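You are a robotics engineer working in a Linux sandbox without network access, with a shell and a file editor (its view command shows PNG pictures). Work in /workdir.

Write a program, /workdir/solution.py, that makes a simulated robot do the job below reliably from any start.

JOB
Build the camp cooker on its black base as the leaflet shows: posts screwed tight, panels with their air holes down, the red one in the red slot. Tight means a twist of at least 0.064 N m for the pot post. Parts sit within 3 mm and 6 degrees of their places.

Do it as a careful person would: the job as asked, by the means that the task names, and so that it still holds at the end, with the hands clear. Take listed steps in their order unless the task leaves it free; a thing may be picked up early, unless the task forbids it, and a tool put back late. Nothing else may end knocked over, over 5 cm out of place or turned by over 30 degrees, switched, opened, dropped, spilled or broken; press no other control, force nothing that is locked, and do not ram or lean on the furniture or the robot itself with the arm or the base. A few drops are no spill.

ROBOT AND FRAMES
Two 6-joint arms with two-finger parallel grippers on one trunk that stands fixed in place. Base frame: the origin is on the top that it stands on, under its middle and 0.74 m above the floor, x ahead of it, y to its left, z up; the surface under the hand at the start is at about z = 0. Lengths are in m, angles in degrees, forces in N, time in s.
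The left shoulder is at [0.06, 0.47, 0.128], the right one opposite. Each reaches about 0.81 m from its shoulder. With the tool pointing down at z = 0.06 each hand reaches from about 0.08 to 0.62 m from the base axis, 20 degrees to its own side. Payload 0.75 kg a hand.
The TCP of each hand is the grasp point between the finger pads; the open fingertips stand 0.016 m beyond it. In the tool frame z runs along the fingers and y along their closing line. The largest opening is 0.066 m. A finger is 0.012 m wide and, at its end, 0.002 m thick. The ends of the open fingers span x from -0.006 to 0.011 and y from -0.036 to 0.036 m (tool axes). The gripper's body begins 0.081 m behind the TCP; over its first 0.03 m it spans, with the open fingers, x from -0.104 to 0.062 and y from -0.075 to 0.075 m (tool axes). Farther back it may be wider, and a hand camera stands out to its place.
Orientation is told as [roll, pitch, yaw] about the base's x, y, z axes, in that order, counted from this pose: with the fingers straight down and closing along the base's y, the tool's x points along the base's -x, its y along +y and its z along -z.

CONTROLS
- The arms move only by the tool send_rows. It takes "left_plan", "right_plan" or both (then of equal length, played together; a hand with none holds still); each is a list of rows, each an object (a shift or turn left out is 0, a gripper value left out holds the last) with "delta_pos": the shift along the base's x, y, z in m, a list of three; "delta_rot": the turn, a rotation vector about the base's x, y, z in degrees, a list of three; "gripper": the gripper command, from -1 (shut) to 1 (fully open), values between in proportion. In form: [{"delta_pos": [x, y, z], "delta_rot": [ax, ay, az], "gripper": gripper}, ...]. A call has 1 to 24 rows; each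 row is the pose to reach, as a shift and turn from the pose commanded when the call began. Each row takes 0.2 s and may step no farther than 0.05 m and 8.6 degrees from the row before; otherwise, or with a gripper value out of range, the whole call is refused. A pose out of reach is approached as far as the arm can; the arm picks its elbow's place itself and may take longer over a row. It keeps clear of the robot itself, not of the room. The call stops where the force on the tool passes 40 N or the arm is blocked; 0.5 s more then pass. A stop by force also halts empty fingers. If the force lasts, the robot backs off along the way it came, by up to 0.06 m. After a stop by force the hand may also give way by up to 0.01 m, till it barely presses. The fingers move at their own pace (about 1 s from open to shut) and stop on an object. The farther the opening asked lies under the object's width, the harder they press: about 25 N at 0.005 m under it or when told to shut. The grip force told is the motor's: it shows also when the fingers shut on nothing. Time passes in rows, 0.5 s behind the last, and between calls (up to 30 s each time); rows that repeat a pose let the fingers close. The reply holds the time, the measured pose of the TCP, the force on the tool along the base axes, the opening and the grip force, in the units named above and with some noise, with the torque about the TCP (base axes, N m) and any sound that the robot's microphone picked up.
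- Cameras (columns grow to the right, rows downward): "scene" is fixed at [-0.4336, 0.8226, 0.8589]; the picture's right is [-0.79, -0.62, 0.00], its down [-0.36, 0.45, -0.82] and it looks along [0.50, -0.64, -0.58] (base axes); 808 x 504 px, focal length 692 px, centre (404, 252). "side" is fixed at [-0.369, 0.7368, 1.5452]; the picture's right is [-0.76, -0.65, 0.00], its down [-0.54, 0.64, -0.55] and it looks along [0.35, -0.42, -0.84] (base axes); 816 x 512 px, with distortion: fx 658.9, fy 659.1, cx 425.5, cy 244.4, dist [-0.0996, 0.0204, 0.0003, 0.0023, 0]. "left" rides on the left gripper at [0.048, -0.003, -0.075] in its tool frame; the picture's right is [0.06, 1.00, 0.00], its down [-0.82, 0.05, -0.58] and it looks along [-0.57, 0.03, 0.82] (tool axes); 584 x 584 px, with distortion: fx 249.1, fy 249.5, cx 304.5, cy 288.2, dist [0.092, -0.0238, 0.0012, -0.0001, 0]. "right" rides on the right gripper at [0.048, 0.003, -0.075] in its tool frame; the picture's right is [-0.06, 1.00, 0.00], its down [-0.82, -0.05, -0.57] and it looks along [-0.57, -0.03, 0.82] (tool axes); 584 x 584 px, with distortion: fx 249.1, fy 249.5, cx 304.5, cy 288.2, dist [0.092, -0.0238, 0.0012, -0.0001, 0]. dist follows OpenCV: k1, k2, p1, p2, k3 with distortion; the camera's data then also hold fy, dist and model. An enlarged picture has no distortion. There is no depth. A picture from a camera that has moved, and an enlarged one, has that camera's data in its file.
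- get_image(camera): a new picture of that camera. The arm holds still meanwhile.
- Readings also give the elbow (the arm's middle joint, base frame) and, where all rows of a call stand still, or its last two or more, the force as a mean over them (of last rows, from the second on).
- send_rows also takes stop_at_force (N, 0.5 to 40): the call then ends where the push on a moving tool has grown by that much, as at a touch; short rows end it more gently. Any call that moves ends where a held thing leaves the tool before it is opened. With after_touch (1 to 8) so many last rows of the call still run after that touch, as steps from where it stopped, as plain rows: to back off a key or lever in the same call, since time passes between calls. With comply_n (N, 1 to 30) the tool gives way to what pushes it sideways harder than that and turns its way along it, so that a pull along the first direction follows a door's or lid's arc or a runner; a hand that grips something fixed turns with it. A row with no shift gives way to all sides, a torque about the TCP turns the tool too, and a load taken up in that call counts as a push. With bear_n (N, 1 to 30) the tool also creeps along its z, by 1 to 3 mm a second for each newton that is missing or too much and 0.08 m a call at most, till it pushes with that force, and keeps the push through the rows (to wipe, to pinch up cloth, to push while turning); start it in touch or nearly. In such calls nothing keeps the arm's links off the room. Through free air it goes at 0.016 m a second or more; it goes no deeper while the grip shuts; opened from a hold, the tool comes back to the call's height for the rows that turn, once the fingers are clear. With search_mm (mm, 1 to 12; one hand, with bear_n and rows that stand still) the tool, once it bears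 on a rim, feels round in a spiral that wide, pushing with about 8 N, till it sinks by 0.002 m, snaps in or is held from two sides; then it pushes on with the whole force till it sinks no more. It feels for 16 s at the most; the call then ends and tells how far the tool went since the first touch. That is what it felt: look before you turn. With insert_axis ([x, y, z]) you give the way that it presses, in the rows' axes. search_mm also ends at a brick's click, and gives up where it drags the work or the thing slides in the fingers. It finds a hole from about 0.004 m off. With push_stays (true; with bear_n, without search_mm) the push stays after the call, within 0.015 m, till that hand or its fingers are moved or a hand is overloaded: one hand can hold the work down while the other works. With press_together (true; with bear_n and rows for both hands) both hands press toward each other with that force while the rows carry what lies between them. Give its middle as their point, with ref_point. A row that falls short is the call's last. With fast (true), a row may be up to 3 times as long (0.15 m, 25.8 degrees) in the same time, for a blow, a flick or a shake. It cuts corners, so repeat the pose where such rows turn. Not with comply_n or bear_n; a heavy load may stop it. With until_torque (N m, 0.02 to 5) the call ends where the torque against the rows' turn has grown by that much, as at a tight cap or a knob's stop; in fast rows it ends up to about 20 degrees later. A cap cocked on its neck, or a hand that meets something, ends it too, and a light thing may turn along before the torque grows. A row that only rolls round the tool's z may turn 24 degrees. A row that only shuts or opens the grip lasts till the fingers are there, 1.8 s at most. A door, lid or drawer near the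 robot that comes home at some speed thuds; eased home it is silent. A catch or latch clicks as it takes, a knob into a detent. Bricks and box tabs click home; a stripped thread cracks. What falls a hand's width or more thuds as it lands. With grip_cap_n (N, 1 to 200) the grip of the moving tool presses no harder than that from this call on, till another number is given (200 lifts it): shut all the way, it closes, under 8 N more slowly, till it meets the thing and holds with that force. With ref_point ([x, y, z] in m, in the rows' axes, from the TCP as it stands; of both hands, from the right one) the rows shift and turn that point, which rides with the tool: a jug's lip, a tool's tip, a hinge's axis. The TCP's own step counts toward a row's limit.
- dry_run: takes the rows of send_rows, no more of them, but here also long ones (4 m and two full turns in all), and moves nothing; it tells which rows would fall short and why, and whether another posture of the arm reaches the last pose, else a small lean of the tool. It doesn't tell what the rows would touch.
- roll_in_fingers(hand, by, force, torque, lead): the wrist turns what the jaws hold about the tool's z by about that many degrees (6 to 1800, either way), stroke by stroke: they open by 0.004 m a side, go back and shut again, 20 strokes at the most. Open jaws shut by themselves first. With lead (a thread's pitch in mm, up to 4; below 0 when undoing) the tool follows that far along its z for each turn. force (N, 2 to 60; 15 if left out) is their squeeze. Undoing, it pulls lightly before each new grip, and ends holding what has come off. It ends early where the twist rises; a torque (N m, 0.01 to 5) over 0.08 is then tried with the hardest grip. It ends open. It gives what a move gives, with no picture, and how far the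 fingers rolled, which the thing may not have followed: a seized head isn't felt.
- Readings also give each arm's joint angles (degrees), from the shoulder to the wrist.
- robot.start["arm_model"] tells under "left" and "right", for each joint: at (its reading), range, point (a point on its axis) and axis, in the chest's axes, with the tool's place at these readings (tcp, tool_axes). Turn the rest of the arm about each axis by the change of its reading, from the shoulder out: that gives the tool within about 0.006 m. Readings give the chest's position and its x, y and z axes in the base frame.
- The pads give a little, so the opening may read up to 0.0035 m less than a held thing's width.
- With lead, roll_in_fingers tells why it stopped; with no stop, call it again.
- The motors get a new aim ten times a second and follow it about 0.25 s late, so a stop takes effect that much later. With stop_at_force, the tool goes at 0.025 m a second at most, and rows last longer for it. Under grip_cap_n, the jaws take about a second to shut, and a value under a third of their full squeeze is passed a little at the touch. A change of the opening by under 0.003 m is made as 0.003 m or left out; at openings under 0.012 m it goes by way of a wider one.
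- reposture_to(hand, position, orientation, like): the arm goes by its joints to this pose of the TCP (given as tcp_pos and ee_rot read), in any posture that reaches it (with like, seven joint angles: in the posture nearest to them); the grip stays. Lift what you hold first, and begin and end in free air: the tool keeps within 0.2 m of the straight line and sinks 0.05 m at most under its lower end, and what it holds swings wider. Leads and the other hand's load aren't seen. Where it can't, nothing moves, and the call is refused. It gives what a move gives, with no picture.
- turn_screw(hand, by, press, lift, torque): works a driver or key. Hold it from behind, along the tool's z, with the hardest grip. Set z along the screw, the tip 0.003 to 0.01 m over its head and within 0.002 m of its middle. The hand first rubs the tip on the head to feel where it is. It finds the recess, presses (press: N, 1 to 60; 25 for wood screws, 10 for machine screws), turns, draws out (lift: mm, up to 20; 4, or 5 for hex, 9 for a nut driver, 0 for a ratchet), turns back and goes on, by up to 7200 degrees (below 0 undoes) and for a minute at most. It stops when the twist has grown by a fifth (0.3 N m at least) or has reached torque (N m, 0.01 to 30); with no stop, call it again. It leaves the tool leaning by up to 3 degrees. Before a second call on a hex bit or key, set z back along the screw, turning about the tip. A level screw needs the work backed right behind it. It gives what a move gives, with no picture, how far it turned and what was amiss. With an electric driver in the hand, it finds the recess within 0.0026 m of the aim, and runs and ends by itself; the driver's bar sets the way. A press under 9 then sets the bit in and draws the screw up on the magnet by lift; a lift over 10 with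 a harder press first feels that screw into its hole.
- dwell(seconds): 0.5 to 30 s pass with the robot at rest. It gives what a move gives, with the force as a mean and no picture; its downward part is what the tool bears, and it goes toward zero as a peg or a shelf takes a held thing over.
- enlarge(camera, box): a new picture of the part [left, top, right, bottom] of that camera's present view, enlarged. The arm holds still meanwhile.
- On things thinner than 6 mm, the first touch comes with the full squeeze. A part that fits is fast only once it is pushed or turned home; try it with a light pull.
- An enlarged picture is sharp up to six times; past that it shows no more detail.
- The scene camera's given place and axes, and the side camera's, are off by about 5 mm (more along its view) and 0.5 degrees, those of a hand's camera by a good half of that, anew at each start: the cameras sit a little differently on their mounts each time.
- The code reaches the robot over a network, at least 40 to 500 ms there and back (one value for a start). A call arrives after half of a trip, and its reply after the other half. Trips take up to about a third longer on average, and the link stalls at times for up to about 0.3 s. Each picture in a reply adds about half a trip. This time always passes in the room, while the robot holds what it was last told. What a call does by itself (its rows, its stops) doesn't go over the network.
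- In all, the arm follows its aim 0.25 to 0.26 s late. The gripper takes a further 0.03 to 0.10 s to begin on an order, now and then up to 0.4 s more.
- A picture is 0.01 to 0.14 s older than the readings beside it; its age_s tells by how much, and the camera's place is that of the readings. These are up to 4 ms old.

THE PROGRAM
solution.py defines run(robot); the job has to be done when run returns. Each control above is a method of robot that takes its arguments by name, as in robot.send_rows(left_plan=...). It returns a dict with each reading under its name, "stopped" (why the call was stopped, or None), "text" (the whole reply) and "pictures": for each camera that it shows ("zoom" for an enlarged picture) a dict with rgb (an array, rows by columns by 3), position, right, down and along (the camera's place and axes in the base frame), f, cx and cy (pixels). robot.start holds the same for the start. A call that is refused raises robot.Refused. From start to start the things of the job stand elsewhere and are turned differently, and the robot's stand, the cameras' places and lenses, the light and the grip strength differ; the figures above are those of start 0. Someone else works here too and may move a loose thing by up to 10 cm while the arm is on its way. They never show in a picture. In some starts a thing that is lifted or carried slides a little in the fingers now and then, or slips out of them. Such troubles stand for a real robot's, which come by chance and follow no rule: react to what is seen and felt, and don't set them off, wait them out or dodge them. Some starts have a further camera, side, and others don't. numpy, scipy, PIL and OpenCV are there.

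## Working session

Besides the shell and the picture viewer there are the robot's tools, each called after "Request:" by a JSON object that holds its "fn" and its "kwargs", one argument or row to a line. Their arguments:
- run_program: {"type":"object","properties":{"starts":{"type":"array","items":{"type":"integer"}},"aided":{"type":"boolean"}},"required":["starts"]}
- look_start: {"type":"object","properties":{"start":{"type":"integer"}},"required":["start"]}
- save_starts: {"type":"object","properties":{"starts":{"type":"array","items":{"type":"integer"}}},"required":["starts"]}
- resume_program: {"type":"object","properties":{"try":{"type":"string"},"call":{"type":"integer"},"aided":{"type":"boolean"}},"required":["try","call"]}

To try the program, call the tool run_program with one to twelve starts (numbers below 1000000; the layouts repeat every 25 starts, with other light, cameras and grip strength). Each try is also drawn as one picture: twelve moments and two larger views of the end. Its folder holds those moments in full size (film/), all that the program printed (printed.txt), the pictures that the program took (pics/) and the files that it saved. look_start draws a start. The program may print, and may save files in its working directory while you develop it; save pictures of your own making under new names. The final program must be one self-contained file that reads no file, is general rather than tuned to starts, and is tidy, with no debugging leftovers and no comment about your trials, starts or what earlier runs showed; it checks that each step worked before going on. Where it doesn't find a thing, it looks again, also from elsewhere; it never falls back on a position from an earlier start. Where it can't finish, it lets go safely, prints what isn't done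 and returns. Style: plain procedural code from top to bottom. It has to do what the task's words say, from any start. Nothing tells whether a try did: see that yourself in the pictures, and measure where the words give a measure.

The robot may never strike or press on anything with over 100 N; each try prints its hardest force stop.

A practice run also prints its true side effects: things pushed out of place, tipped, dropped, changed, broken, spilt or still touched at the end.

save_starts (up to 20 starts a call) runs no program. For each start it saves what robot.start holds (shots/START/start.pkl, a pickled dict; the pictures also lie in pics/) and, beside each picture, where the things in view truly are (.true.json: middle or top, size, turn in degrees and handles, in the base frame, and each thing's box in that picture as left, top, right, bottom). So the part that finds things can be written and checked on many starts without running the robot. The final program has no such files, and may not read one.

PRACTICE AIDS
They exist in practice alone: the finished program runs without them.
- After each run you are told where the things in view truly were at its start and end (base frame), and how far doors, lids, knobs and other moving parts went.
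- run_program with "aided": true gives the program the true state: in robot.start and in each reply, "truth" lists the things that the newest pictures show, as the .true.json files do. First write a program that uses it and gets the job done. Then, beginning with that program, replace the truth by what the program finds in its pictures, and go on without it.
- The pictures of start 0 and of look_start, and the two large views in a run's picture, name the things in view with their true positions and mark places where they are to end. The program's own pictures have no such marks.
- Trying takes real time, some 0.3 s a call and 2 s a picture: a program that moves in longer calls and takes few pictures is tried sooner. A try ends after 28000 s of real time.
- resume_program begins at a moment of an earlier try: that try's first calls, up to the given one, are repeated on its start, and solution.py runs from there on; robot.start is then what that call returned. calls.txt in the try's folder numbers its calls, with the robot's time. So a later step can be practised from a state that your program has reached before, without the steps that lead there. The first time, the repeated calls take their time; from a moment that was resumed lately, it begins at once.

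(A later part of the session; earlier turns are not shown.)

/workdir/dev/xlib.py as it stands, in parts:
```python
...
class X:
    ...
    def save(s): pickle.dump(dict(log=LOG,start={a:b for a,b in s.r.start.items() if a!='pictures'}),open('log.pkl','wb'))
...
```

Request:
{"fn": "run_program", "kwargs": {
  "starts": [100,101,104,105,106,108,109,113],
  "aided": true
}}

```text
start 100: the program ran to its end; ended at 565 s after 282 calls; force stops 0; side effects: none; picture: runs/048_start100/film.png
truly, at the start (base frame, m): priming pan middle [0.163, -0.089, 0.013], turned 28.0 degrees; red can stove middle [0.43, -0.22, 0.032], turned -90.0 degrees; copper filler cover middle [0.34, -0.22, 0.018], turned -90.0 degrees; pot ring middle [0.222, -0.367, 0.02], turned 100.0 degrees; blue brew pot middle [0.41, -0.36, 0.044], turned -90.0 degrees; blue brew lid middle [0.194, 0.307, 0.024], turned -151.0 degrees; low windscreen panel middle [0.4, 0.1, 0.032], turned 0.0 degrees; tall windscreen panel middle [0.4, 0.147, 0.052], turned 0.0 degrees; tall windscreen panel middle [0.4, 0.192, 0.052], turned 0.0 degrees; tall windscreen panel middle [0.4, 0.237, 0.052], turned 0.0 degrees; tall windscreen panel middle [0.4, 0.282, 0.052], turned 0.0 degrees; tall windscreen panel middle [0.4, 0.327, 0.052], turned 0.0 degrees; pot post middle [0.265, 0.095, 0.051], turned -90.0 degrees; pot post middle [0.265, 0.15, 0.051], turned -90.0 degrees; pot post middle [0.265, 0.205, 0.051], turned -90.0 degrees; cooker base middle [0.335, -0.055, 0.02], turned -90.0 degrees
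truly, at the end (base frame, m): priming pan middle [0.162, -0.089, 0.013], turned 28.0 degrees; red can stove middle [0.43, -0.22, 0.032], turned -90.0 degrees; copper filler cover middle [0.34, -0.22, 0.018], turned -90.0 degrees; pot ring middle [0.222, -0.367, 0.02], turned 100.0 degrees; blue brew pot middle [0.41, -0.36, 0.044], turned -90.0 degrees; blue brew lid middle [0.194, 0.307, 0.024], turned -151.0 degrees; low windscreen panel middle [0.4, 0.1, 0.032], turned 0.0 degrees; tall windscreen panel middle [0.4, 0.149, 0.051], turned 0.0 degrees; tall windscreen panel middle [0.4, 0.194, 0.051], turned 0.0 degrees; tall windscreen panel middle [0.4, 0.239, 0.051], turned 0.0 degrees; tall windscreen panel middle [0.4, 0.284, 0.051], turned 0.0 degrees; tall windscreen panel middle [0.4, 0.329, 0.051], turned 0.0 degrees; pot post middle [0.311, -0.097, 0.061], turned -120.0 degrees; pot post middle [0.381, -0.056, 0.061], turned 177.0 degrees; pot post middle [0.31, -0.016, 0.061], turned -120.0 degrees; cooker base middle [0.334, -0.056, 0.02], turned -90.0 degrees
   DROP c99 t207 toward 38
 RECOVER post c99 t207 Lost('dropped') open 40.0

start 101: the program ran to its end; ended at 1041 s after 465 calls; force stops 0; side effects: none; picture: runs/048_start101/film.png
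truly, at the start (base frame, m): priming pan middle [0.143, -0.043, 0.008], turned 12.0 degrees; red can stove middle [0.443, -0.225, 0.032], turned -54.0 degrees; copper filler cover middle [0.34, -0.22, 0.018], turned -90.0 degrees; pot ring middle [0.217, -0.352, 0.02], turned -160.0 degrees; blue brew pot middle [0.41, -0.36, 0.044], turned -90.0 degrees; blue brew lid middle [0.254, 0.338, 0.024], turned -74.0 degrees; low windscreen panel middle [0.4, 0.1, 0.032], turned 0.0 degrees; tall windscreen panel middle [0.4, 0.147, 0.052], turned 0.0 degrees; tall windscreen panel middle [0.4, 0.192, 0.052], turned 0.0 degrees; tall windscreen panel middle [0.4, 0.237, 0.052], turned 0.0 degrees; tall windscreen panel middle [0.4, 0.282, 0.052], turned 0.0 degrees; tall windscreen panel middle [0.4, 0.327, 0.052], turned 0.0 degrees; pot post middle [0.265, 0.095, 0.051], turned -90.0 degrees; pot post middle [0.265, 0.15, 0.051], turned -90.0 degrees; pot post middle [0.265, 0.205, 0.051], turned -90.0 degrees; cooker base middle [0.335, -0.055, 0.02], turned -90.0 degrees
truly, at the end (base frame, m): priming pan middle [0.143, -0.043, 0.008], turned 12.0 degrees; red can stove middle [0.443, -0.226, 0.032], turned -54.0 degrees; copper filler cover middle [0.34, -0.221, 0.018], turned -90.0 degrees; pot ring middle [0.217, -0.352, 0.02], turned -160.0 degrees; blue brew pot middle [0.41, -0.36, 0.044], turned -90.0 degrees; blue brew lid middle [0.254, 0.337, 0.024], turned -74.0 degrees; low windscreen panel middle [0.4, 0.099, 0.032], turned 0.0 degrees; tall windscreen panel middle [0.4, 0.149, 0.051], turned 0.0 degrees; tall windscreen panel middle [0.4, 0.194, 0.051], turned 0.0 degrees; tall windscreen panel middle [0.4, 0.239, 0.051], turned 0.0 degrees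; tall windscreen panel middle [0.4, 0.284, 0.051], turned 0.0 degrees; tall windscreen panel middle [0.4, 0.329, 0.051], turned 0.0 degrees; pot post middle [0.309, -0.099, 0.061], turned -123.0 degrees; pot post middle [0.381, -0.06, 0.061], turned -76.0 degrees; pot post middle [0.312, -0.018, 0.061], turned -152.0 degrees; cooker base middle [0.334, -0.059, 0.02], turned -92.0 degrees
   DROP c128 t304 toward -16
 RECOVER post c128 t304 Lost('dropped') open 40.2
 look_for post c139 t330 [268.5 209.0 8.4]
   found [246.7 216.7 27.5] tilt 96
   truth [([0.283, 0.199, 0.023], -116.0, 105)]
 RECOVER post c229 t497 Trouble('the post did not go into its seat') open 14.1

start 104: the program ran to its end; ended at 672 s after 333 calls; force stops 0; side effects: none; picture: runs/048_start104/film.png
truly, at the start (base frame, m): priming pan middle [0.192, -0.039, 0.017], turned -103.0 degrees; red can stove middle [0.43, -0.17, 0.032], turned -90.0 degrees; copper filler cover middle [0.351, -0.196, 0.018], turned 154.0 degrees; pot ring middle [0.215, -0.344, 0.02], turned 143.0 degrees; blue brew pot middle [0.41, -0.31, 0.044], turned -90.0 degrees; blue brew lid middle [0.227, 0.338, 0.024], turned -76.0 degrees; low windscreen panel middle [0.4, 0.15, 0.032], turned 0.0 degrees; tall windscreen panel middle [0.4, 0.197, 0.052], turned 0.0 degrees; tall windscreen panel middle [0.4, 0.242, 0.052], turned 0.0 degrees; tall windscreen panel middle [0.4, 0.287, 0.052], turned 0.0 degrees; tall windscreen panel middle [0.4, 0.332, 0.052], turned 0.0 degrees; tall windscreen panel middle [0.4, 0.377, 0.052], turned 0.0 degrees; pot post middle [0.265, 0.145, 0.051], turned -90.0 degrees; pot post middle [0.265, 0.2, 0.051], turned -90.0 degrees; pot post middle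 [0.265, 0.255, 0.051], turned -90.0 degrees; cooker base middle [0.335, -0.005, 0.02], turned -90.0 degrees
truly, at the end (base frame, m): priming pan middle [0.192, -0.039, 0.017], turned -103.0 degrees; red can stove middle [0.43, -0.17, 0.032], turned -90.0 degrees; copper filler cover middle [0.351, -0.196, 0.018], turned 154.0 degrees; pot ring middle [0.215, -0.344, 0.02], turned 143.0 degrees; blue brew pot middle [0.41, -0.31, 0.044], turned -90.0 degrees; blue brew lid middle [0.227, 0.338, 0.024], turned -76.0 degrees; low windscreen panel middle [0.4, 0.15, 0.032], turned 0.0 degrees; tall windscreen panel middle [0.4, 0.199, 0.051], turned 0.0 degrees; tall windscreen panel middle [0.4, 0.244, 0.051], turned 0.0 degrees; tall windscreen panel middle [0.4, 0.289, 0.051], turned 0.0 degrees; tall windscreen panel middle [0.4, 0.334, 0.051], turned 0.0 degrees; tall windscreen panel middle [0.4, 0.379, 0.051], turned 0.0 degrees; pot post middle [0.311, -0.046, 0.061], turned -103.0 degrees; pot post middle [0.311, 0.036, 0.061], turned 178.0 degrees; pot post middle [0.382, -0.006, 0.061], turned -119.0 degrees; green camp t-shirt middle [0.596, -0.435, 0.035], its own corners (two of the hem, then the upper outer ends) [[0.677, -0.44, 0.002], [0.601, -0.458, 0.001], [0.58, -0.336, 0.001], [0.657, -0.508, 0.003]], the middle of its top edge [0.504, -0.383, 0.002], 17% lying open
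missing ['post']
   DROP c100 t206 toward 244
 RECOVER post c100 t206 Lost('dropped') open 40.0
 look_for post c110 t227 [232.2 215.9 8.8]
   found [238.4 234.5 14.5] tilt 85
   truth [([0.288, 0.257, 0.017], -22.0, 90)]

start 105: the program ran to its end; ended at 656 s after 320 calls; force stops 0; side effects: none; picture: runs/048_start105/film.png
truly, at the start (base frame, m): priming pan middle [0.173, -0.096, 0.015], turned -22.0 degrees; red can stove middle [0.43, -0.17, 0.032], turned -90.0 degrees; copper filler cover middle [0.361, -0.147, 0.018], turned -99.0 degrees; pot ring middle [0.16, -0.241, 0.017], turned -80.0 degrees; blue brew pot middle [0.41, -0.309, 0.044], turned -90.0 degrees; blue brew lid middle [0.251, 0.375, 0.024], turned -100.0 degrees; low windscreen panel middle [0.4, 0.15, 0.032], turned 0.0 degrees; tall windscreen panel middle [0.4, 0.198, 0.052], turned 0.0 degrees; tall windscreen panel middle [0.4, 0.243, 0.052], turned 0.0 degrees; tall windscreen panel middle [0.4, 0.288, 0.052], turned 0.0 degrees; tall windscreen panel middle [0.4, 0.333, 0.052], turned 0.0 degrees; tall windscreen panel middle [0.4, 0.378, 0.052], turned 0.0 degrees; pot post middle [0.265, 0.145, 0.051], turned -90.0 degrees; pot post middle [0.265, 0.2, 0.051], turned -90.0 degrees; pot post middle [0.265, 0.255, 0.051], turned -90.0 degrees; cooker base middle [0.335, -0.005, 0.02], turned -90.0 degrees
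truly, at the end (base frame, m): priming pan middle [0.172, -0.096, 0.014], turned -22.0 degrees; red can stove middle [0.43, -0.17, 0.032], turned -90.0 degrees; copper filler cover middle [0.361, -0.147, 0.018], turned -99.0 degrees; pot ring middle [0.16, -0.241, 0.017], turned -80.0 degrees; blue brew pot middle [0.41, -0.309, 0.044], turned -90.0 degrees; blue brew lid middle [0.251, 0.375, 0.024], turned -100.0 degrees; low windscreen panel middle [0.4, 0.15, 0.032], turned 0.0 degrees; tall windscreen panel middle [0.4, 0.199, 0.051], turned 0.0 degrees; tall windscreen panel middle [0.4, 0.244, 0.051], turned 0.0 degrees; tall windscreen panel middle [0.4, 0.289, 0.051], turned 0.0 degrees; tall windscreen panel middle [0.4, 0.334, 0.051], turned 0.0 degrees; tall windscreen panel middle [0.4, 0.379, 0.051], turned 0.0 degrees; pot post middle [0.308, -0.047, 0.061], turned -89.0 degrees; pot post middle [0.38, -0.01, 0.061], turned -158.0 degrees; pot post middle [0.312, 0.034, 0.061], turned -122.0 degrees; green camp t-shirt middle [0.596, -0.435, 0.035], its own corners (two of the hem, then the upper outer ends) [[0.677, -0.439, 0.002], [0.601, -0.458, 0.001], [0.58, -0.336, 0.001], [0.657, -0.508, 0.003]], the middle of its top edge [0.504, -0.382, 0.002], 17% lying open
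   DROP c116 t234 toward 167
 RECOVER post c116 t234 Lost('dropped') open 39.9

start 106: the program ran to its end; ended at 552 s after 286 calls; force stops 0; side effects: none; picture: runs/048_start106/film.png
truly, at the start (base frame, m): priming pan middle [0.178, -0.029, 0.015], turned -57.0 degrees; red can stove middle [0.409, -0.221, 0.032], turned -108.0 degrees; copper filler cover middle [0.34, -0.22, 0.018], turned -90.0 degrees; pot ring middle [0.229, -0.395, 0.02], turned -68.0 degrees; blue brew pot middle [0.41, -0.359, 0.044], turned -90.0 degrees; blue brew lid middle [0.249, 0.339, 0.024], turned -126.0 degrees; low windscreen panel middle [0.4, 0.1, 0.032], turned 0.0 degrees; tall windscreen panel middle [0.4, 0.148, 0.052], turned 0.0 degrees; tall windscreen panel middle [0.4, 0.193, 0.052], turned 0.0 degrees; tall windscreen panel middle [0.4, 0.238, 0.052], turned 0.0 degrees; tall windscreen panel middle [0.4, 0.283, 0.052], turned 0.0 degrees; tall windscreen panel middle [0.4, 0.328, 0.052], turned 0.0 degrees; pot post middle [0.265, 0.095, 0.051], turned -90.0 degrees; pot post middle [0.265, 0.15, 0.051], turned -90.0 degrees; pot post middle [0.265, 0.205, 0.051], turned -90.0 degrees; cooker base middle [0.335, -0.055, 0.02], turned -90.0 degrees
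truly, at the end (base frame, m): priming pan middle [0.177, -0.029, 0.015], turned -57.0 degrees; red can stove middle [0.409, -0.221, 0.032], turned -108.0 degrees; copper filler cover middle [0.34, -0.22, 0.018], turned -90.0 degrees; pot ring middle [0.229, -0.395, 0.02], turned -68.0 degrees; blue brew pot middle [0.41, -0.36, 0.044], turned -90.0 degrees; blue brew lid middle [0.249, 0.339, 0.024], turned -126.0 degrees; low windscreen panel middle [0.4, 0.1, 0.032], turned 0.0 degrees; tall windscreen panel middle [0.4, 0.149, 0.051], turned 0.0 degrees; tall windscreen panel middle [0.4, 0.194, 0.051], turned 0.0 degrees; tall windscreen panel middle [0.4, 0.239, 0.051], turned 0.0 degrees; tall windscreen panel middle [0.4, 0.284, 0.051], turned 0.0 degrees; tall windscreen panel middle [0.4, 0.329, 0.051], turned 0.0 degrees; pot post middle [0.311, -0.096, 0.061], turned -78.0 degrees; pot post middle [0.382, -0.055, 0.061], turned -71.0 degrees; pot post middle [0.311, -0.014, 0.061], turned -105.0 degrees; cooker base middle [0.335, -0.055, 0.02], turned -90.0 degrees
   DROP c79 t169 toward 181
 RECOVER post c79 t169 Lost('dropped') open 39.8

start 108: the program ran to its end; ended at 576 s after 280 calls; force stops 0; side effects: none; picture: runs/048_start108/film.png
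truly, at the start (base frame, m): priming pan middle [0.218, -0.218, 0.017], turned -55.0 degrees; red can stove middle [0.413, -0.244, 0.032], turned -3.0 degrees; copper filler cover middle [0.34, -0.22, 0.018], turned -90.0 degrees; pot ring middle [0.26, -0.35, 0.02], turned -90.0 degrees; blue brew pot middle [0.41, -0.359, 0.044], turned -90.0 degrees; blue brew lid middle [0.198, 0.372, 0.023], turned 8.0 degrees; low windscreen panel middle [0.4, 0.1, 0.032], turned 0.0 degrees; tall windscreen panel middle [0.4, 0.148, 0.052], turned 0.0 degrees; tall windscreen panel middle [0.4, 0.193, 0.052], turned 0.0 degrees; tall windscreen panel middle [0.4, 0.238, 0.052], turned 0.0 degrees; tall windscreen panel middle [0.4, 0.283, 0.052], turned 0.0 degrees; tall windscreen panel middle [0.4, 0.328, 0.052], turned 0.0 degrees; pot post middle [0.265, 0.095, 0.051], turned -90.0 degrees; pot post middle [0.265, 0.15, 0.051], turned -90.0 degrees; pot post middle [0.265, 0.205, 0.051], turned -90.0 degrees; cooker base middle [0.335, -0.055, 0.02], turned -90.0 degrees
truly, at the end (base frame, m): priming pan middle [0.218, -0.218, 0.017], turned -55.0 degrees; red can stove middle [0.413, -0.244, 0.032], turned -3.0 degrees; copper filler cover middle [0.34, -0.22, 0.018], turned -90.0 degrees; pot ring middle [0.26, -0.35, 0.02], turned -90.0 degrees; blue brew pot middle [0.41, -0.36, 0.044], turned -90.0 degrees; blue brew lid middle [0.197, 0.373, 0.023], turned 8.0 degrees; low windscreen panel middle [0.4, 0.1, 0.032], turned 0.0 degrees; tall windscreen panel middle [0.399, 0.149, 0.051], turned 0.0 degrees; tall windscreen panel middle [0.399, 0.194, 0.051], turned 0.0 degrees; tall windscreen panel middle [0.399, 0.239, 0.051], turned 0.0 degrees; tall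 windscreen panel middle [0.399, 0.284, 0.051], turned 0.0 degrees; tall windscreen panel middle [0.399, 0.329, 0.051], turned 0.0 degrees; pot post middle [0.311, -0.097, 0.061], turned -122.0 degrees; pot post middle [0.31, -0.016, 0.061], turned -45.0 degrees; pot post middle [0.381, -0.056, 0.061], turned -105.0 degrees; green camp t-shirt middle [0.596, -0.485, 0.035], its own corners (two of the hem, then the upper outer ends) [[0.677, -0.489, 0.002], [0.601, -0.508, 0.001], [0.58, -0.386, 0.001], [0.657, -0.558, 0.003]], the middle of its top edge [0.504, -0.432, 0.002], 17% lying open
   DROP c95 t200 toward -48
 RECOVER post c95 t200 Lost('dropped') open 39.8
 look_for post c105 t223 [263.5 152.7 9.9]
   found [241.7 160.7 21.8] tilt 88
   truth [([0.262, 0.122, 0.017], 28.0, 90)]

start 109: the program ran to its end; ended at 678 s after 311 calls; force stops 0; side effects: none; picture: runs/048_start109/film.png
truly, at the start (base frame, m): priming pan middle [0.159, -0.032, 0.013], turned -82.0 degrees; red can stove middle [0.43, -0.22, 0.032], turned -90.0 degrees; copper filler cover middle [0.34, -0.22, 0.018], turned -90.0 degrees; pot ring middle [0.201, -0.371, 0.02], turned -82.0 degrees; blue brew pot middle [0.41, -0.359, 0.044], turned -90.0 degrees; blue brew lid middle [0.24, 0.328, 0.024], turned -169.0 degrees; low windscreen panel middle [0.4, 0.1, 0.032], turned 0.0 degrees; tall windscreen panel middle [0.4, 0.148, 0.052], turned 0.0 degrees; tall windscreen panel middle [0.4, 0.193, 0.052], turned 0.0 degrees; tall windscreen panel middle [0.4, 0.238, 0.052], turned 0.0 degrees; tall windscreen panel middle [0.4, 0.283, 0.052], turned 0.0 degrees; tall windscreen panel middle [0.4, 0.328, 0.052], turned 0.0 degrees; pot post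 middle [0.265, 0.095, 0.051], turned -90.0 degrees; pot post middle [0.265, 0.15, 0.051], turned -90.0 degrees; pot post middle [0.265, 0.205, 0.051], turned -90.0 degrees; cooker base middle [0.335, -0.055, 0.02], turned -90.0 degrees
truly, at the end (base frame, m): priming pan middle [0.158, -0.032, 0.013], turned -81.0 degrees; red can stove middle [0.43, -0.22, 0.032], turned -90.0 degrees; copper filler cover middle [0.34, -0.22, 0.018], turned -90.0 degrees; pot ring middle [0.201, -0.371, 0.02], turned -82.0 degrees; blue brew pot middle [0.41, -0.36, 0.044], turned -90.0 degrees; blue brew lid middle [0.24, 0.328, 0.024], turned -169.0 degrees; low windscreen panel middle [0.4, 0.1, 0.032], turned 0.0 degrees; tall windscreen panel middle [0.4, 0.149, 0.051], turned 0.0 degrees; tall windscreen panel middle [0.4, 0.194, 0.051], turned 0.0 degrees; tall windscreen panel middle [0.4, 0.239, 0.051], turned 0.0 degrees; tall windscreen panel middle [0.4, 0.284, 0.051], turned 0.0 degrees; tall windscreen panel middle [0.4, 0.329, 0.051], turned 0.0 degrees; pot post middle [0.31, -0.098, 0.061], turned -120.0 degrees; pot post middle [0.31, -0.017, 0.061], turned -2.0 degrees; pot post middle [0.38, -0.058, 0.061], turned 10.0 degrees; cooker base middle [0.333, -0.058, 0.02], turned -90.0 degrees
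 RECOVER post c96 t215 Lost('a part slipped out of the left hand') open 0.0
 look_for post c103 t233 [261.0 157.1 38.9]
   found [250.8 155.8 18.4] tilt 87
   truth [([0.242, 0.19, 0.017], -164.0, 90)]
   DROP c141 t311 toward 83
 RECOVER post c141 t311 Lost('dropped') open 40.0

start 113: the program ran to its end; ended at 739 s after 302 calls; force stops 0; side effects: none; picture: runs/048_start113/film.png
truly, at the start (base frame, m): priming pan middle [0.25, -0.17, 0.017], turned -90.0 degrees; red can stove middle [0.411, -0.197, 0.032], turned -168.0 degrees; copper filler cover middle [0.34, -0.17, 0.018], turned -90.0 degrees; pot ring middle [0.235, -0.31, 0.02], turned 85.0 degrees; blue brew pot middle [0.41, -0.309, 0.044], turned -90.0 degrees; blue brew lid middle [0.231, 0.441, 0.02], turned -41.0 degrees; low windscreen panel middle [0.4, 0.15, 0.032], turned 0.0 degrees; tall windscreen panel middle [0.4, 0.198, 0.052], turned 0.0 degrees; tall windscreen panel middle [0.4, 0.243, 0.052], turned 0.0 degrees; tall windscreen panel middle [0.4, 0.288, 0.052], turned 0.0 degrees; tall windscreen panel middle [0.4, 0.333, 0.052], turned 0.0 degrees; tall windscreen panel middle [0.4, 0.378, 0.052], turned 0.0 degrees; pot post middle [0.265, 0.145, 0.051], turned -90.0 degrees; pot post middle [0.265, 0.2, 0.051], turned -90.0 degrees; pot post middle [0.265, 0.255, 0.051], turned -90.0 degrees; cooker base middle [0.335, -0.005, 0.02], turned -90.0 degrees
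truly, at the end (base frame, m): priming pan middle [0.25, -0.17, 0.017], turned -90.0 degrees; red can stove middle [0.411, -0.197, 0.032], turned -168.0 degrees; copper filler cover middle [0.34, -0.17, 0.018], turned -90.0 degrees; pot ring middle [0.235, -0.31, 0.02], turned 85.0 degrees; blue brew pot middle [0.41, -0.309, 0.044], turned -90.0 degrees; blue brew lid middle [0.231, 0.442, 0.02], turned -41.0 degrees; low windscreen panel middle [0.4, 0.15, 0.032], turned 0.0 degrees; tall windscreen panel middle [0.4, 0.199, 0.051], turned 0.0 degrees; tall windscreen panel middle [0.4, 0.244, 0.051], turned 0.0 degrees; tall windscreen panel middle [0.4, 0.289, 0.051], turned 0.0 degrees; tall windscreen panel middle [0.4, 0.334, 0.051], turned 0.0 degrees; tall windscreen panel middle [0.4, 0.379, 0.051], turned 0.0 degrees; pot post middle [0.31, -0.047, 0.061], turned 93.0 degrees; pot post middle [0.381, -0.007, 0.061], turned 111.0 degrees; pot post middle [0.311, 0.035, 0.061], turned -120.0 degrees; green camp t-shirt middle [0.596, -0.435, 0.035], its own corners (two of the hem, then the upper outer ends) [[0.677, -0.439, 0.002], [0.601, -0.458, 0.001], [0.58, -0.336, 0.001], [0.657, -0.508, 0.003]], the middle of its top edge [0.504, -0.382, 0.002], 17% lying open
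   DROP c79 t206 toward 214
 RECOVER post c79 t206 Lost('dropped') open 40.0
 look_for post c89 t230 [258.5 153.8 8.8]
   found [266.9 168.0 15.0] tilt 5
   truth []
```

```bash
cd /workdir && for s in 101; do echo "#### $s"; awk '/DROP/{f=1} f' runs/048_start$s/trace.txt | grep -v "base share\|^  File\|^    [a-z^~]" | awk '/tightening/{exit} {print}' | grep -v "share 0.[0-4]\|examine" | cut -c1-130 | sed -n '8,62p'; done; for s in 104 105 113 109; do echo "#### $s"; grep "^ take\|^ put\|seated\|TRUTH\|^==\|RECOVER\|found" runs/048_start$s/trace.txt | cut -c1-130 | sed -n '4,40p'; done
```

```text
#### 101
   grip   c140 t336 66 -> 65.9 0.0N
   found [246.7 216.7 27.5] tilt 96
   truth [([0.283, 0.199, 0.023], -116.0, 105)]
 take post c146 t347 left cost 3.6 at [246.7 216.7 27.5] grip [2.0 0.0 30.0] lean 90
   grip   c147 t362 36 -> 36.0 0.2N
      fit142 c150 v[56] post share 0.86 n 77 at [247.17 215.75  31.35] tilt 103.3 d [ 0.03  0.02  0.17  0.97  3.23 -0.33]
   creep  c151 t380 off [-1.7 2.0 -1.4 0.4 0.3 -0.1] z 35.4 F [-1.3 0.7 0.4]
   settle c152 t382 off [0.5 0.2 -0.9 -0.1 0.0 0.2] z 35.9 F [-1.6 1.6 -0.1]
   grip   c153 t384 0 -> 14.1 26.5N
   creep  c154 t386 off [0.3 0.5 -0.1 -0.3 0.1 0.2] z 65.8 F [-0.9 -0.2 -3.0]
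      fit143 c155 v[57] post share 0.90 n 86 at [247.91 215.77  62.79] tilt 104.2 d [ 0.43 -0.16  1.29  0.34  1.05  0.04]
 put c155 t386 [-45.0 160.0 7.5]
      fit147 c160 v[59] post share 0.85 n 82 at [295.24 107.55  41.2 ] tilt 90.7 d [-0.05  0.04  0.18  0.   -0.29  0.06]
   creep  c161 t406 off [0.9 0.5 -0.3 0.0 -0.1 0.1] z 37.4 F [0.1 -0.4 0.7]
   settle c161 t406 off [0.9 0.6 -0.3 0.0 -0.1 0.1] z 37.4 F [0.1 -0.4 0.7]
   off_seat beside 1.0 above 10.1 tilt 90.1
   creep  c162 t408 off [1.9 -0.9 10.0 -0.5 -0.3 0.0] z 35.2 F [-1.5 6.2 18.0]
   off_seat beside 2.1 above 7.8 tilt 90.3
      fit148 c163 v[60] post share 0.90 n 86 at [296.7  107.9   25.07] tilt 90.2 d [-0.03 -0.01  0.02  0.    0.13 -0.06]
   off_seat beside 2.1 above 8.1 tilt 90.2
   creep  c164 t410 off [-1.4 0.8 -2.4 0.1 0.2 0.1] z 38.2 F [0.2 -0.6 -2.0]
      fit152 c166 v[62] post share 0.89 n 85 at [293.52 109.57  28.23] tilt 89.9 d [ 0.01  0.04  0.01  0.   -0.06  0.04]
   creep  c167 t413 off [0.8 0.6 -1.0 0.3 0.2 0.1] z 36.6 F [-2.0 2.4 -0.8]
   settle c167 t413 off [0.8 0.6 -1.1 0.3 0.2 0.1] z 36.6 F [-2.0 2.4 -0.8]
   off_seat beside 0.9 above 9.6 tilt 89.8
   creep  c168 t415 off [2.5 -2.7 10.2 -0.7 -0.5 -0.0] z 35.4 F [-1.9 4.9 14.9]
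   off_seat beside 3.7 above 7.9 tilt 90.5
      fit153 c169 v[63] post share 0.85 n 82 at [297.23 106.17  24.91] tilt 90.4 d [-0.01  0.02 -0.01  0.    0.07  0.  ]
   off_seat beside 3.6 above 7.7 tilt 90.4
   creep  c170 t418 off [-1.1 -0.7 -0.5 0.1 0.0 0.1] z 40.1 F [0.3 0.8 -0.7]
      fit157 c172 v[65] post share 0.80 n 77 at [293.93 107.93  29.87] tilt 90.1 d [ 0.01  0.05 -0.02  0.   -0.17  0.04]
      fit158 c172 v[65] post share 0.80 n 77 at [293.93 107.93  29.87] tilt 90.2 d [ 0.01  0.05 -0.02  0.   -0.18  0.04]
   creep  c173 t421 off [0.8 -1.1 1.8 -0.4 -0.2 0.0] z 39.5 F [-0.4 -0.3 0.7]
   settle c175 t424 off [0.0 0.7 -1.1 0.2 0.2 0.1] z 36.7 F [-1.7 2.4 -1.2]
   off_seat beside 0.2 above 9.6 tilt 89.8
   creep  c176 t426 off [1.7 -2.8 10.2 -0.6 -0.3 0.2] z 35.4 F [-1.7 5.0 16.4]
   off_seat beside 4.0 above 8.0 tilt 90.3
      fit159 c177 v[66] post share 0.84 n 81 at [296.63 105.36  25.13] tilt 90.2 d [-0.01 -0.04  0.01 -0.    0.16 -0.06]
      fit160 c177 v[66] post share 0.84 n 81 at [297.17 105.42  24.86] tilt 93.1 d [ 0.53  0.02 -0.26  0.03 -2.72  0.01]
   off_seat beside 4.1 above 8.2 tilt 90.2
   creep  c178 t429 off [0.0 0.5 -0.8 0.0 -0.1 -0.1] z 39.9 F [0.2 -0.6 -1.6]
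      fit164 c180 v[68] post share 0.84 n 81 at [294.83 108.46  29.53] tilt 90.3 d [ 0.03  0.    0.01 -0.   -0.2   0.03]
      fit165 c180 v[68] post share 0.88 n 84 at [294.84 108.45  29.53] tilt 90.4 d [ 0.05 -0.    0.01  0.   -0.28  0.02]
   creep  c181 t432 off [0.2 -1.5 0.9 -0.3 -0.0 -0.2] z 38.7 F [-0.1 0.7 -0.4]
   settle c182 t433 off [0.0 0.1 -0.3 -0.0 -0.1 0.0] z 37.4 F [1.0 -0.8 -0.2]
   off_seat beside 1.0 above 10.1 tilt 90.1
   creep  c183 t435 off [1.2 -1.6 10.3 -0.5 -0.4 0.2] z 35.5 F [-2.7 4.3 15.7]
   off_seat beside 2.0 above 8.0 tilt 90.4
      fit166 c184 v[69] post share 0.89 n 85 at [296.9  108.13  24.94] tilt 90.3 d [-0.02 -0.04  0.   -0.    0.13 -0.06]
   off_seat beside 2.2 above 7.9 tilt 90.3
   creep  c185 t438 off [0.2 0.7 -1.1 0.3 0.1 0.2] z 39.6 F [0.4 0.6 -2.2]
      fit170 c187 v[71] post share 0.83 n 80 at [295.88 110.26  29.42] tilt 89.9 d [-0.    0.03  0.   -0.   -0.    0.04]
      fit171 c187 v[71] post share 0.85 n 82 at [295.87 110.26  29.42] tilt 89.9 d [-0.01  0.04 -0.   -0.    0.03  0.05]
   creep  c188 t441 off [0.9 -1.0 2.6 -0.3 -0.2 -0.0] z 40.3 F [0.6 -0.8 -1.0]
   settle c190 t444 off [-1.0 0.4 -0.4 0.2 0.2 -0.1] z 37.4 F [0.4 -1.6 -1.9]
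#### 104
== post at -120 degrees c65 t118
 take post c65 t118 left cost 0.9 at [234.8 161.3 9.2] grip [0.0 0.0 56.0] lean 10
 put c72 t161 [-23.5 -40.7 14.0]
 seated True c90 t183
   TRUTH post [-0.5 0.7 0.5] yaw -102.0 tilt 0 base [0.335, -0.005, 0.02] -90.0 panels []
== post at 0 degrees c90 t183
 take post c90 t183 left cost 0.7 at [232.7 216.0 9.5] grip [0.0 0.0 56.0] lean 10
 RECOVER post c100 t206 Lost('dropped') open 40.0
   found [238.4 234.5 14.5] tilt 85
 take post c117 t240 left cost 0.9 at [229.8 271.4 8.8] grip [0.0 0.0 56.0] lean 10
 put c125 t262 [47.0 -0.0 14.0]
 seated True c161 t301
   TRUTH post [-0.0 0.0 0.5] yaw -103.0 tilt 0 base [0.335, -0.005, 0.02] -90.0 panels []
== post at 120 degrees c161 t301
 take post c161 t301 left cost 2.5 at [238.4 234.5 14.5] grip [2.0 0.0 45.0] lean 90
 put c168 t325 [-45.0 160.0 7.5]
 seated False c184 t354
   TRUTH post [-43.0 6.0 -41.0] yaw 90.0 tilt 90 base [0.335, -0.005, 0.02] -90.0 panels []
 take post c184 t354 left cost 0.8 at [257.6 178.0 15.7] grip [-2.0 0.0 56.0] lean 55
 put c193 t372 [-23.5 40.7 14.0]
 seated True c207 t396
   TRUTH post [0.5 0.3 0.5] yaw -166.0 tilt 0 base [0.335, -0.005, 0.02] -90.0 panels []
== tightening the post at -120 degrees c207 t396
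 seated True c212 t408
   TRUTH post [-0.5 0.7 0.5] yaw -102.0 tilt 0 base [0.335, -0.005, 0.02] -90.0 panels []
 seated True c248 t489
   TRUTH post [-0.5 0.7 0.5] yaw -102.0 tilt 0 base [0.335, -0.005, 0.02] -90.0 panels []
== tightening the post at 0 degrees c248 t489
 seated True c252 t493
   TRUTH post [-0.0 0.0 0.5] yaw -103.0 tilt 0 base [0.335, -0.005, 0.02] -90.0 panels []
 seated True c289 t572
   TRUTH post [0.0 -0.2 0.5] yaw -119.0 tilt 0 base [0.335, -0.005, 0.02] -91.0 panels []
== tightening the post at 120 degrees c289 t572
 seated True c294 t584
   TRUTH post [-0.2 -1.1 0.5] yaw -166.0 tilt 0 base [0.335, -0.005, 0.02] -91.0 panels []
 seated True c331 t666
   TRUTH post [-1.2 -0.1 0.5] yaw 178.0 tilt 0 base [0.335, -0.005, 0.02] -91.0 panels []
#### 105
== post at -120 degrees c67 t130
 take post c67 t130 left cost 0.9 at [266.0 146.5 9.6] grip [0.0 0.0 56.0] lean 10
 put c77 t177 [-23.5 -40.7 14.0]
 seated True c104 t210
   TRUTH post [0.2 -0.7 0.5] yaw -72.0 tilt 0 base [0.334, -0.004, 0.02] -91.0 panels []
== post at 0 degrees c104 t210
 take post c104 t210 left cost 0.9 at [265.9 201.8 9.8] grip [0.0 0.0 56.0] lean 10
 RECOVER post c116 t234 Lost('dropped') open 39.9
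 take post c126 t256 left cost 1.3 at [276.8 197.7 8.7] grip [0.0 0.0 56.0] lean 10
 put c135 t279 [47.0 -0.0 14.0]
 seated True c149 t302
   TRUTH post [0.0 -0.2 0.5] yaw 154.0 tilt 0 base [0.334, -0.004, 0.02] -91.0 panels []
== post at 120 degrees c149 t302
 take post c149 t302 left cost 0.2 at [266.2 256.9 8.9] grip [0.0 0.0 56.0] lean 0
 put c156 t318 [-23.5 40.7 14.0]
 seated True c177 t346
   TRUTH post [-0.2 -1.1 0.5] yaw -105.0 tilt 0 base [0.334, -0.004, 0.02] -91.0 panels []
== tightening the post at -120 degrees c177 t346
 seated True c182 t357
   TRUTH post [0.2 -0.7 0.5] yaw -72.0 tilt 0 base [0.334, -0.004, 0.02] -91.0 panels []
 seated True c224 t445
   TRUTH post [-0.5 0.7 0.5] yaw -87.0 tilt 0 base [0.334, -0.005, 0.02] -90.0 panels []
== tightening the post at 0 degrees c224 t445
 seated True c228 t451
   TRUTH post [-0.0 0.0 0.5] yaw 154.0 tilt 0 base [0.334, -0.005, 0.02] -90.0 panels []
 seated True c273 t549
   TRUTH post [0.0 0.5 0.5] yaw -158.0 tilt 0 base [0.333, -0.008, 0.02] -93.0 panels []
== tightening the post at 120 degrees c273 t549
 seated True c278 t561
   TRUTH post [0.3 0.1 0.5] yaw -106.0 tilt 0 base [0.333, -0.008, 0.02] -93.0 panels []
 seated True c318 t649
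   TRUTH post [0.4 -0.9 0.5] yaw -122.0 tilt 0 base [0.333, -0.007, 0.02] -93.0 panels []
== drawing the hand back c318 t649
== drawing the hand back c319 t654
#### 113
== post at -120 degrees c66 t148
 take post c66 t148 left cost 0.9 at [258.6 154.2 9.2] grip [0.0 0.0 56.0] lean 10
 RECOVER post c79 t206 Lost('dropped') open 40.0
   found [266.9 168.0 15.0] tilt 5
 take post c96 t247 left cost 1.7 at [266.9 168.0 15.0] grip [0.0 0.0 56.0] lean 10
 put c104 t276 [-23.5 -40.7 14.0]
 seated True c126 t316
   TRUTH post [0.5 0.7 0.5] yaw 109.0 tilt 0 base [0.334, -0.005, 0.02] -90.0 panels []
== post at 0 degrees c126 t316
 take post c126 t316 left cost 0.9 at [257.4 209.2 9.6] grip [0.0 0.0 56.0] lean 10
 put c133 t335 [47.0 -0.0 14.0]
 seated True c146 t357
   TRUTH post [-1.0 0.0 0.5] yaw -74.0 tilt 0 base [0.335, -0.005, 0.02] -90.0 panels []
== post at 120 degrees c146 t357
 take post c146 t357 left cost 0.1 at [256.7 263.9 9.2] grip [0.0 0.0 56.0] lean 0
 put c153 t376 [-23.5 40.7 14.0]
 seated True c164 t396
   TRUTH post [-1.2 -0.1 0.5] yaw -104.0 tilt 0 base [0.335, -0.005, 0.02] -91.0 panels []
== tightening the post at -120 degrees c164 t396
 seated True c169 t410
   TRUTH post [0.2 0.3 0.5] yaw 109.0 tilt 0 base [0.335, -0.005, 0.02] -91.0 panels []
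 seated True c207 t506
   TRUTH post [0.5 0.7 0.5] yaw 93.0 tilt 0 base [0.334, -0.006, 0.02] -90.0 panels []
== tightening the post at 0 degrees c207 t506
 seated True c211 t513
   TRUTH post [-0.0 0.0 0.5] yaw -73.0 tilt 0 base [0.334, -0.006, 0.02] -90.0 panels []
 seated True c258 t623
   TRUTH post [0.0 -0.2 0.5] yaw 111.0 tilt 0 base [0.334, -0.006, 0.02] -91.0 panels []
== tightening the post at 120 degrees c258 t623
 seated True c263 t636
   TRUTH post [-0.2 -0.1 0.5] yaw -104.0 tilt 0 base [0.334, -0.006, 0.02] -91.0 panels []
 seated True c300 t731
   TRUTH post [-0.2 -0.1 0.5] yaw -120.0 tilt 0 base [0.334, -0.006, 0.02] -91.0 panels []
== drawing the hand back c300 t731
== drawing the hand back c301 t737
#### 109
== post at -120 degrees c67 t129
 take post c67 t129 right cost 1.2 at [262.7 101.5 9.0] grip [0.0 0.0 56.0] lean 16
 put c78 t180 [-23.5 -40.7 14.0]
 seated True c89 t195
   TRUTH post [0.5 -0.3 0.5] yaw -105.0 tilt 0 base [0.335, -0.055, 0.02] -90.0 panels []
== post at 0 degrees c89 t195
 take post c89 t195 left cost 1.9 at [261.5 156.1 9.4] grip [0.0 0.0 56.0] lean 22
 RECOVER post c96 t215 Lost('a part slipped out of the left hand') open 0.0
   found [250.8 155.8 18.4] tilt 87
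 take post c110 t247 left cost 1.5 at [260.8 211.6 10.5] grip [0.0 0.0 56.0] lean 22
 put c117 t267 [47.0 0.0 14.0]
 seated True c131 t286
   TRUTH post [-0.0 0.0 0.5] yaw -105.0 tilt 0 base [0.335, -0.055, 0.02] -90.0 panels []
== post at 120 degrees c131 t286
 take post c131 t286 left cost 0.7 at [250.8 155.8 18.4] grip [2.0 0.0 56.0] lean 55
 RECOVER post c141 t311 Lost('dropped') open 40.0
 take post c153 t336 left cost 4.1 at [249.8 156.3 16.2] grip [-2.0 0.0 56.0] lean 65
 put c162 t360 [-23.5 40.7 14.0]
 seated True c174 t381
   TRUTH post [0.2 0.7 0.5] yaw -1.0 tilt 0 base [0.335, -0.055, 0.02] -89.0 panels []
== tightening the post at -120 degrees c174 t381
 seated True c180 t395
   TRUTH post [-0.2 1.1 0.5] yaw -104.0 tilt 0 base [0.335, -0.055, 0.02] -89.0 panels []
 seated True c218 t481
   TRUTH post [-0.2 0.1 0.5] yaw -119.0 tilt 0 base [0.335, -0.055, 0.02] -89.0 panels []
== tightening the post at 0 degrees c218 t481
 seated True c222 t486
   TRUTH post [-0.0 -0.8 0.5] yaw -105.0 tilt 0 base [0.335, -0.055, 0.02] -89.0 panels []
 seated True c266 t582
   TRUTH post [-0.0 0.8 0.5] yaw 10.0 tilt 0 base [0.334, -0.058, 0.02] -91.0 panels []
== tightening the post at 120 degrees c266 t582
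 seated True c270 t587
   TRUTH post [-0.2 -0.1 0.5] yaw -3.0 tilt 0 base [0.334, -0.058, 0.02] -91.0 panels []
 seated True c309 t671
   TRUTH post [0.5 0.3 0.5] yaw -2.0 tilt 0 base [0.333, -0.058, 0.02] -90.0 panels []
== drawing the hand back c309 t671
== drawing the hand back c310 t674
```

```bash
cd /workdir && python3 - <<'EOF'
from PIL import Image
ims=[Image.open(f'runs/048_start101/v{k:03d}.png').resize((500,500)) for k in (53,56,58,60)]
W=Image.new('RGB',(2000,500))
for i,m in enumerate(ims): W.paste(m,(500*i,0))
W.save('tmp/m.png')
EOF
grep "^ take\|^ put\|seated\|TRUTH\|^==\|RECOVER\|found" runs/048_start101/trace.txt | cut -c1-130 | sed -n '14,30p'
```

```text
== post at 120 degrees c115 t274
 take post c115 t274 left cost 0.8 at [268.0 209.7 9.2] grip [0.0 0.0 56.0] lean 10
 RECOVER post c128 t304 Lost('dropped') open 40.2
   found [246.7 216.7 27.5] tilt 96
 take post c146 t347 left cost 3.6 at [246.7 216.7 27.5] grip [2.0 0.0 30.0] lean 90
 put c155 t386 [-45.0 160.0 7.5]
 RECOVER post c229 t497 Trouble('the post did not go into its seat') open 14.1
 take post c243 t542 left cost 12.6 at [248.1 216.3 32.5] grip [2.0 0.0 30.0] lean 90
 put c254 t574 [-45.0 160.0 7.5]
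 seated False c310 t666
   TRUTH post [-45.0 3.0 -41.0] yaw 90.0 tilt 90 base [0.335, -0.056, 0.02] -90.0 panels []
 take post c310 t666 left cost 0.7 at [290.9 111.4 15.7] grip [-2.0 0.0 56.0] lean 55
 put c317 t688 [-23.5 40.7 14.0]
 seated True c330 t716
   TRUTH post [-0.5 0.3 0.5] yaw -126.0 tilt 0 base [0.335, -0.056, 0.02] -90.0 panels []
== tightening the post at -120 degrees c330 t716
 seated True c335 t729
```

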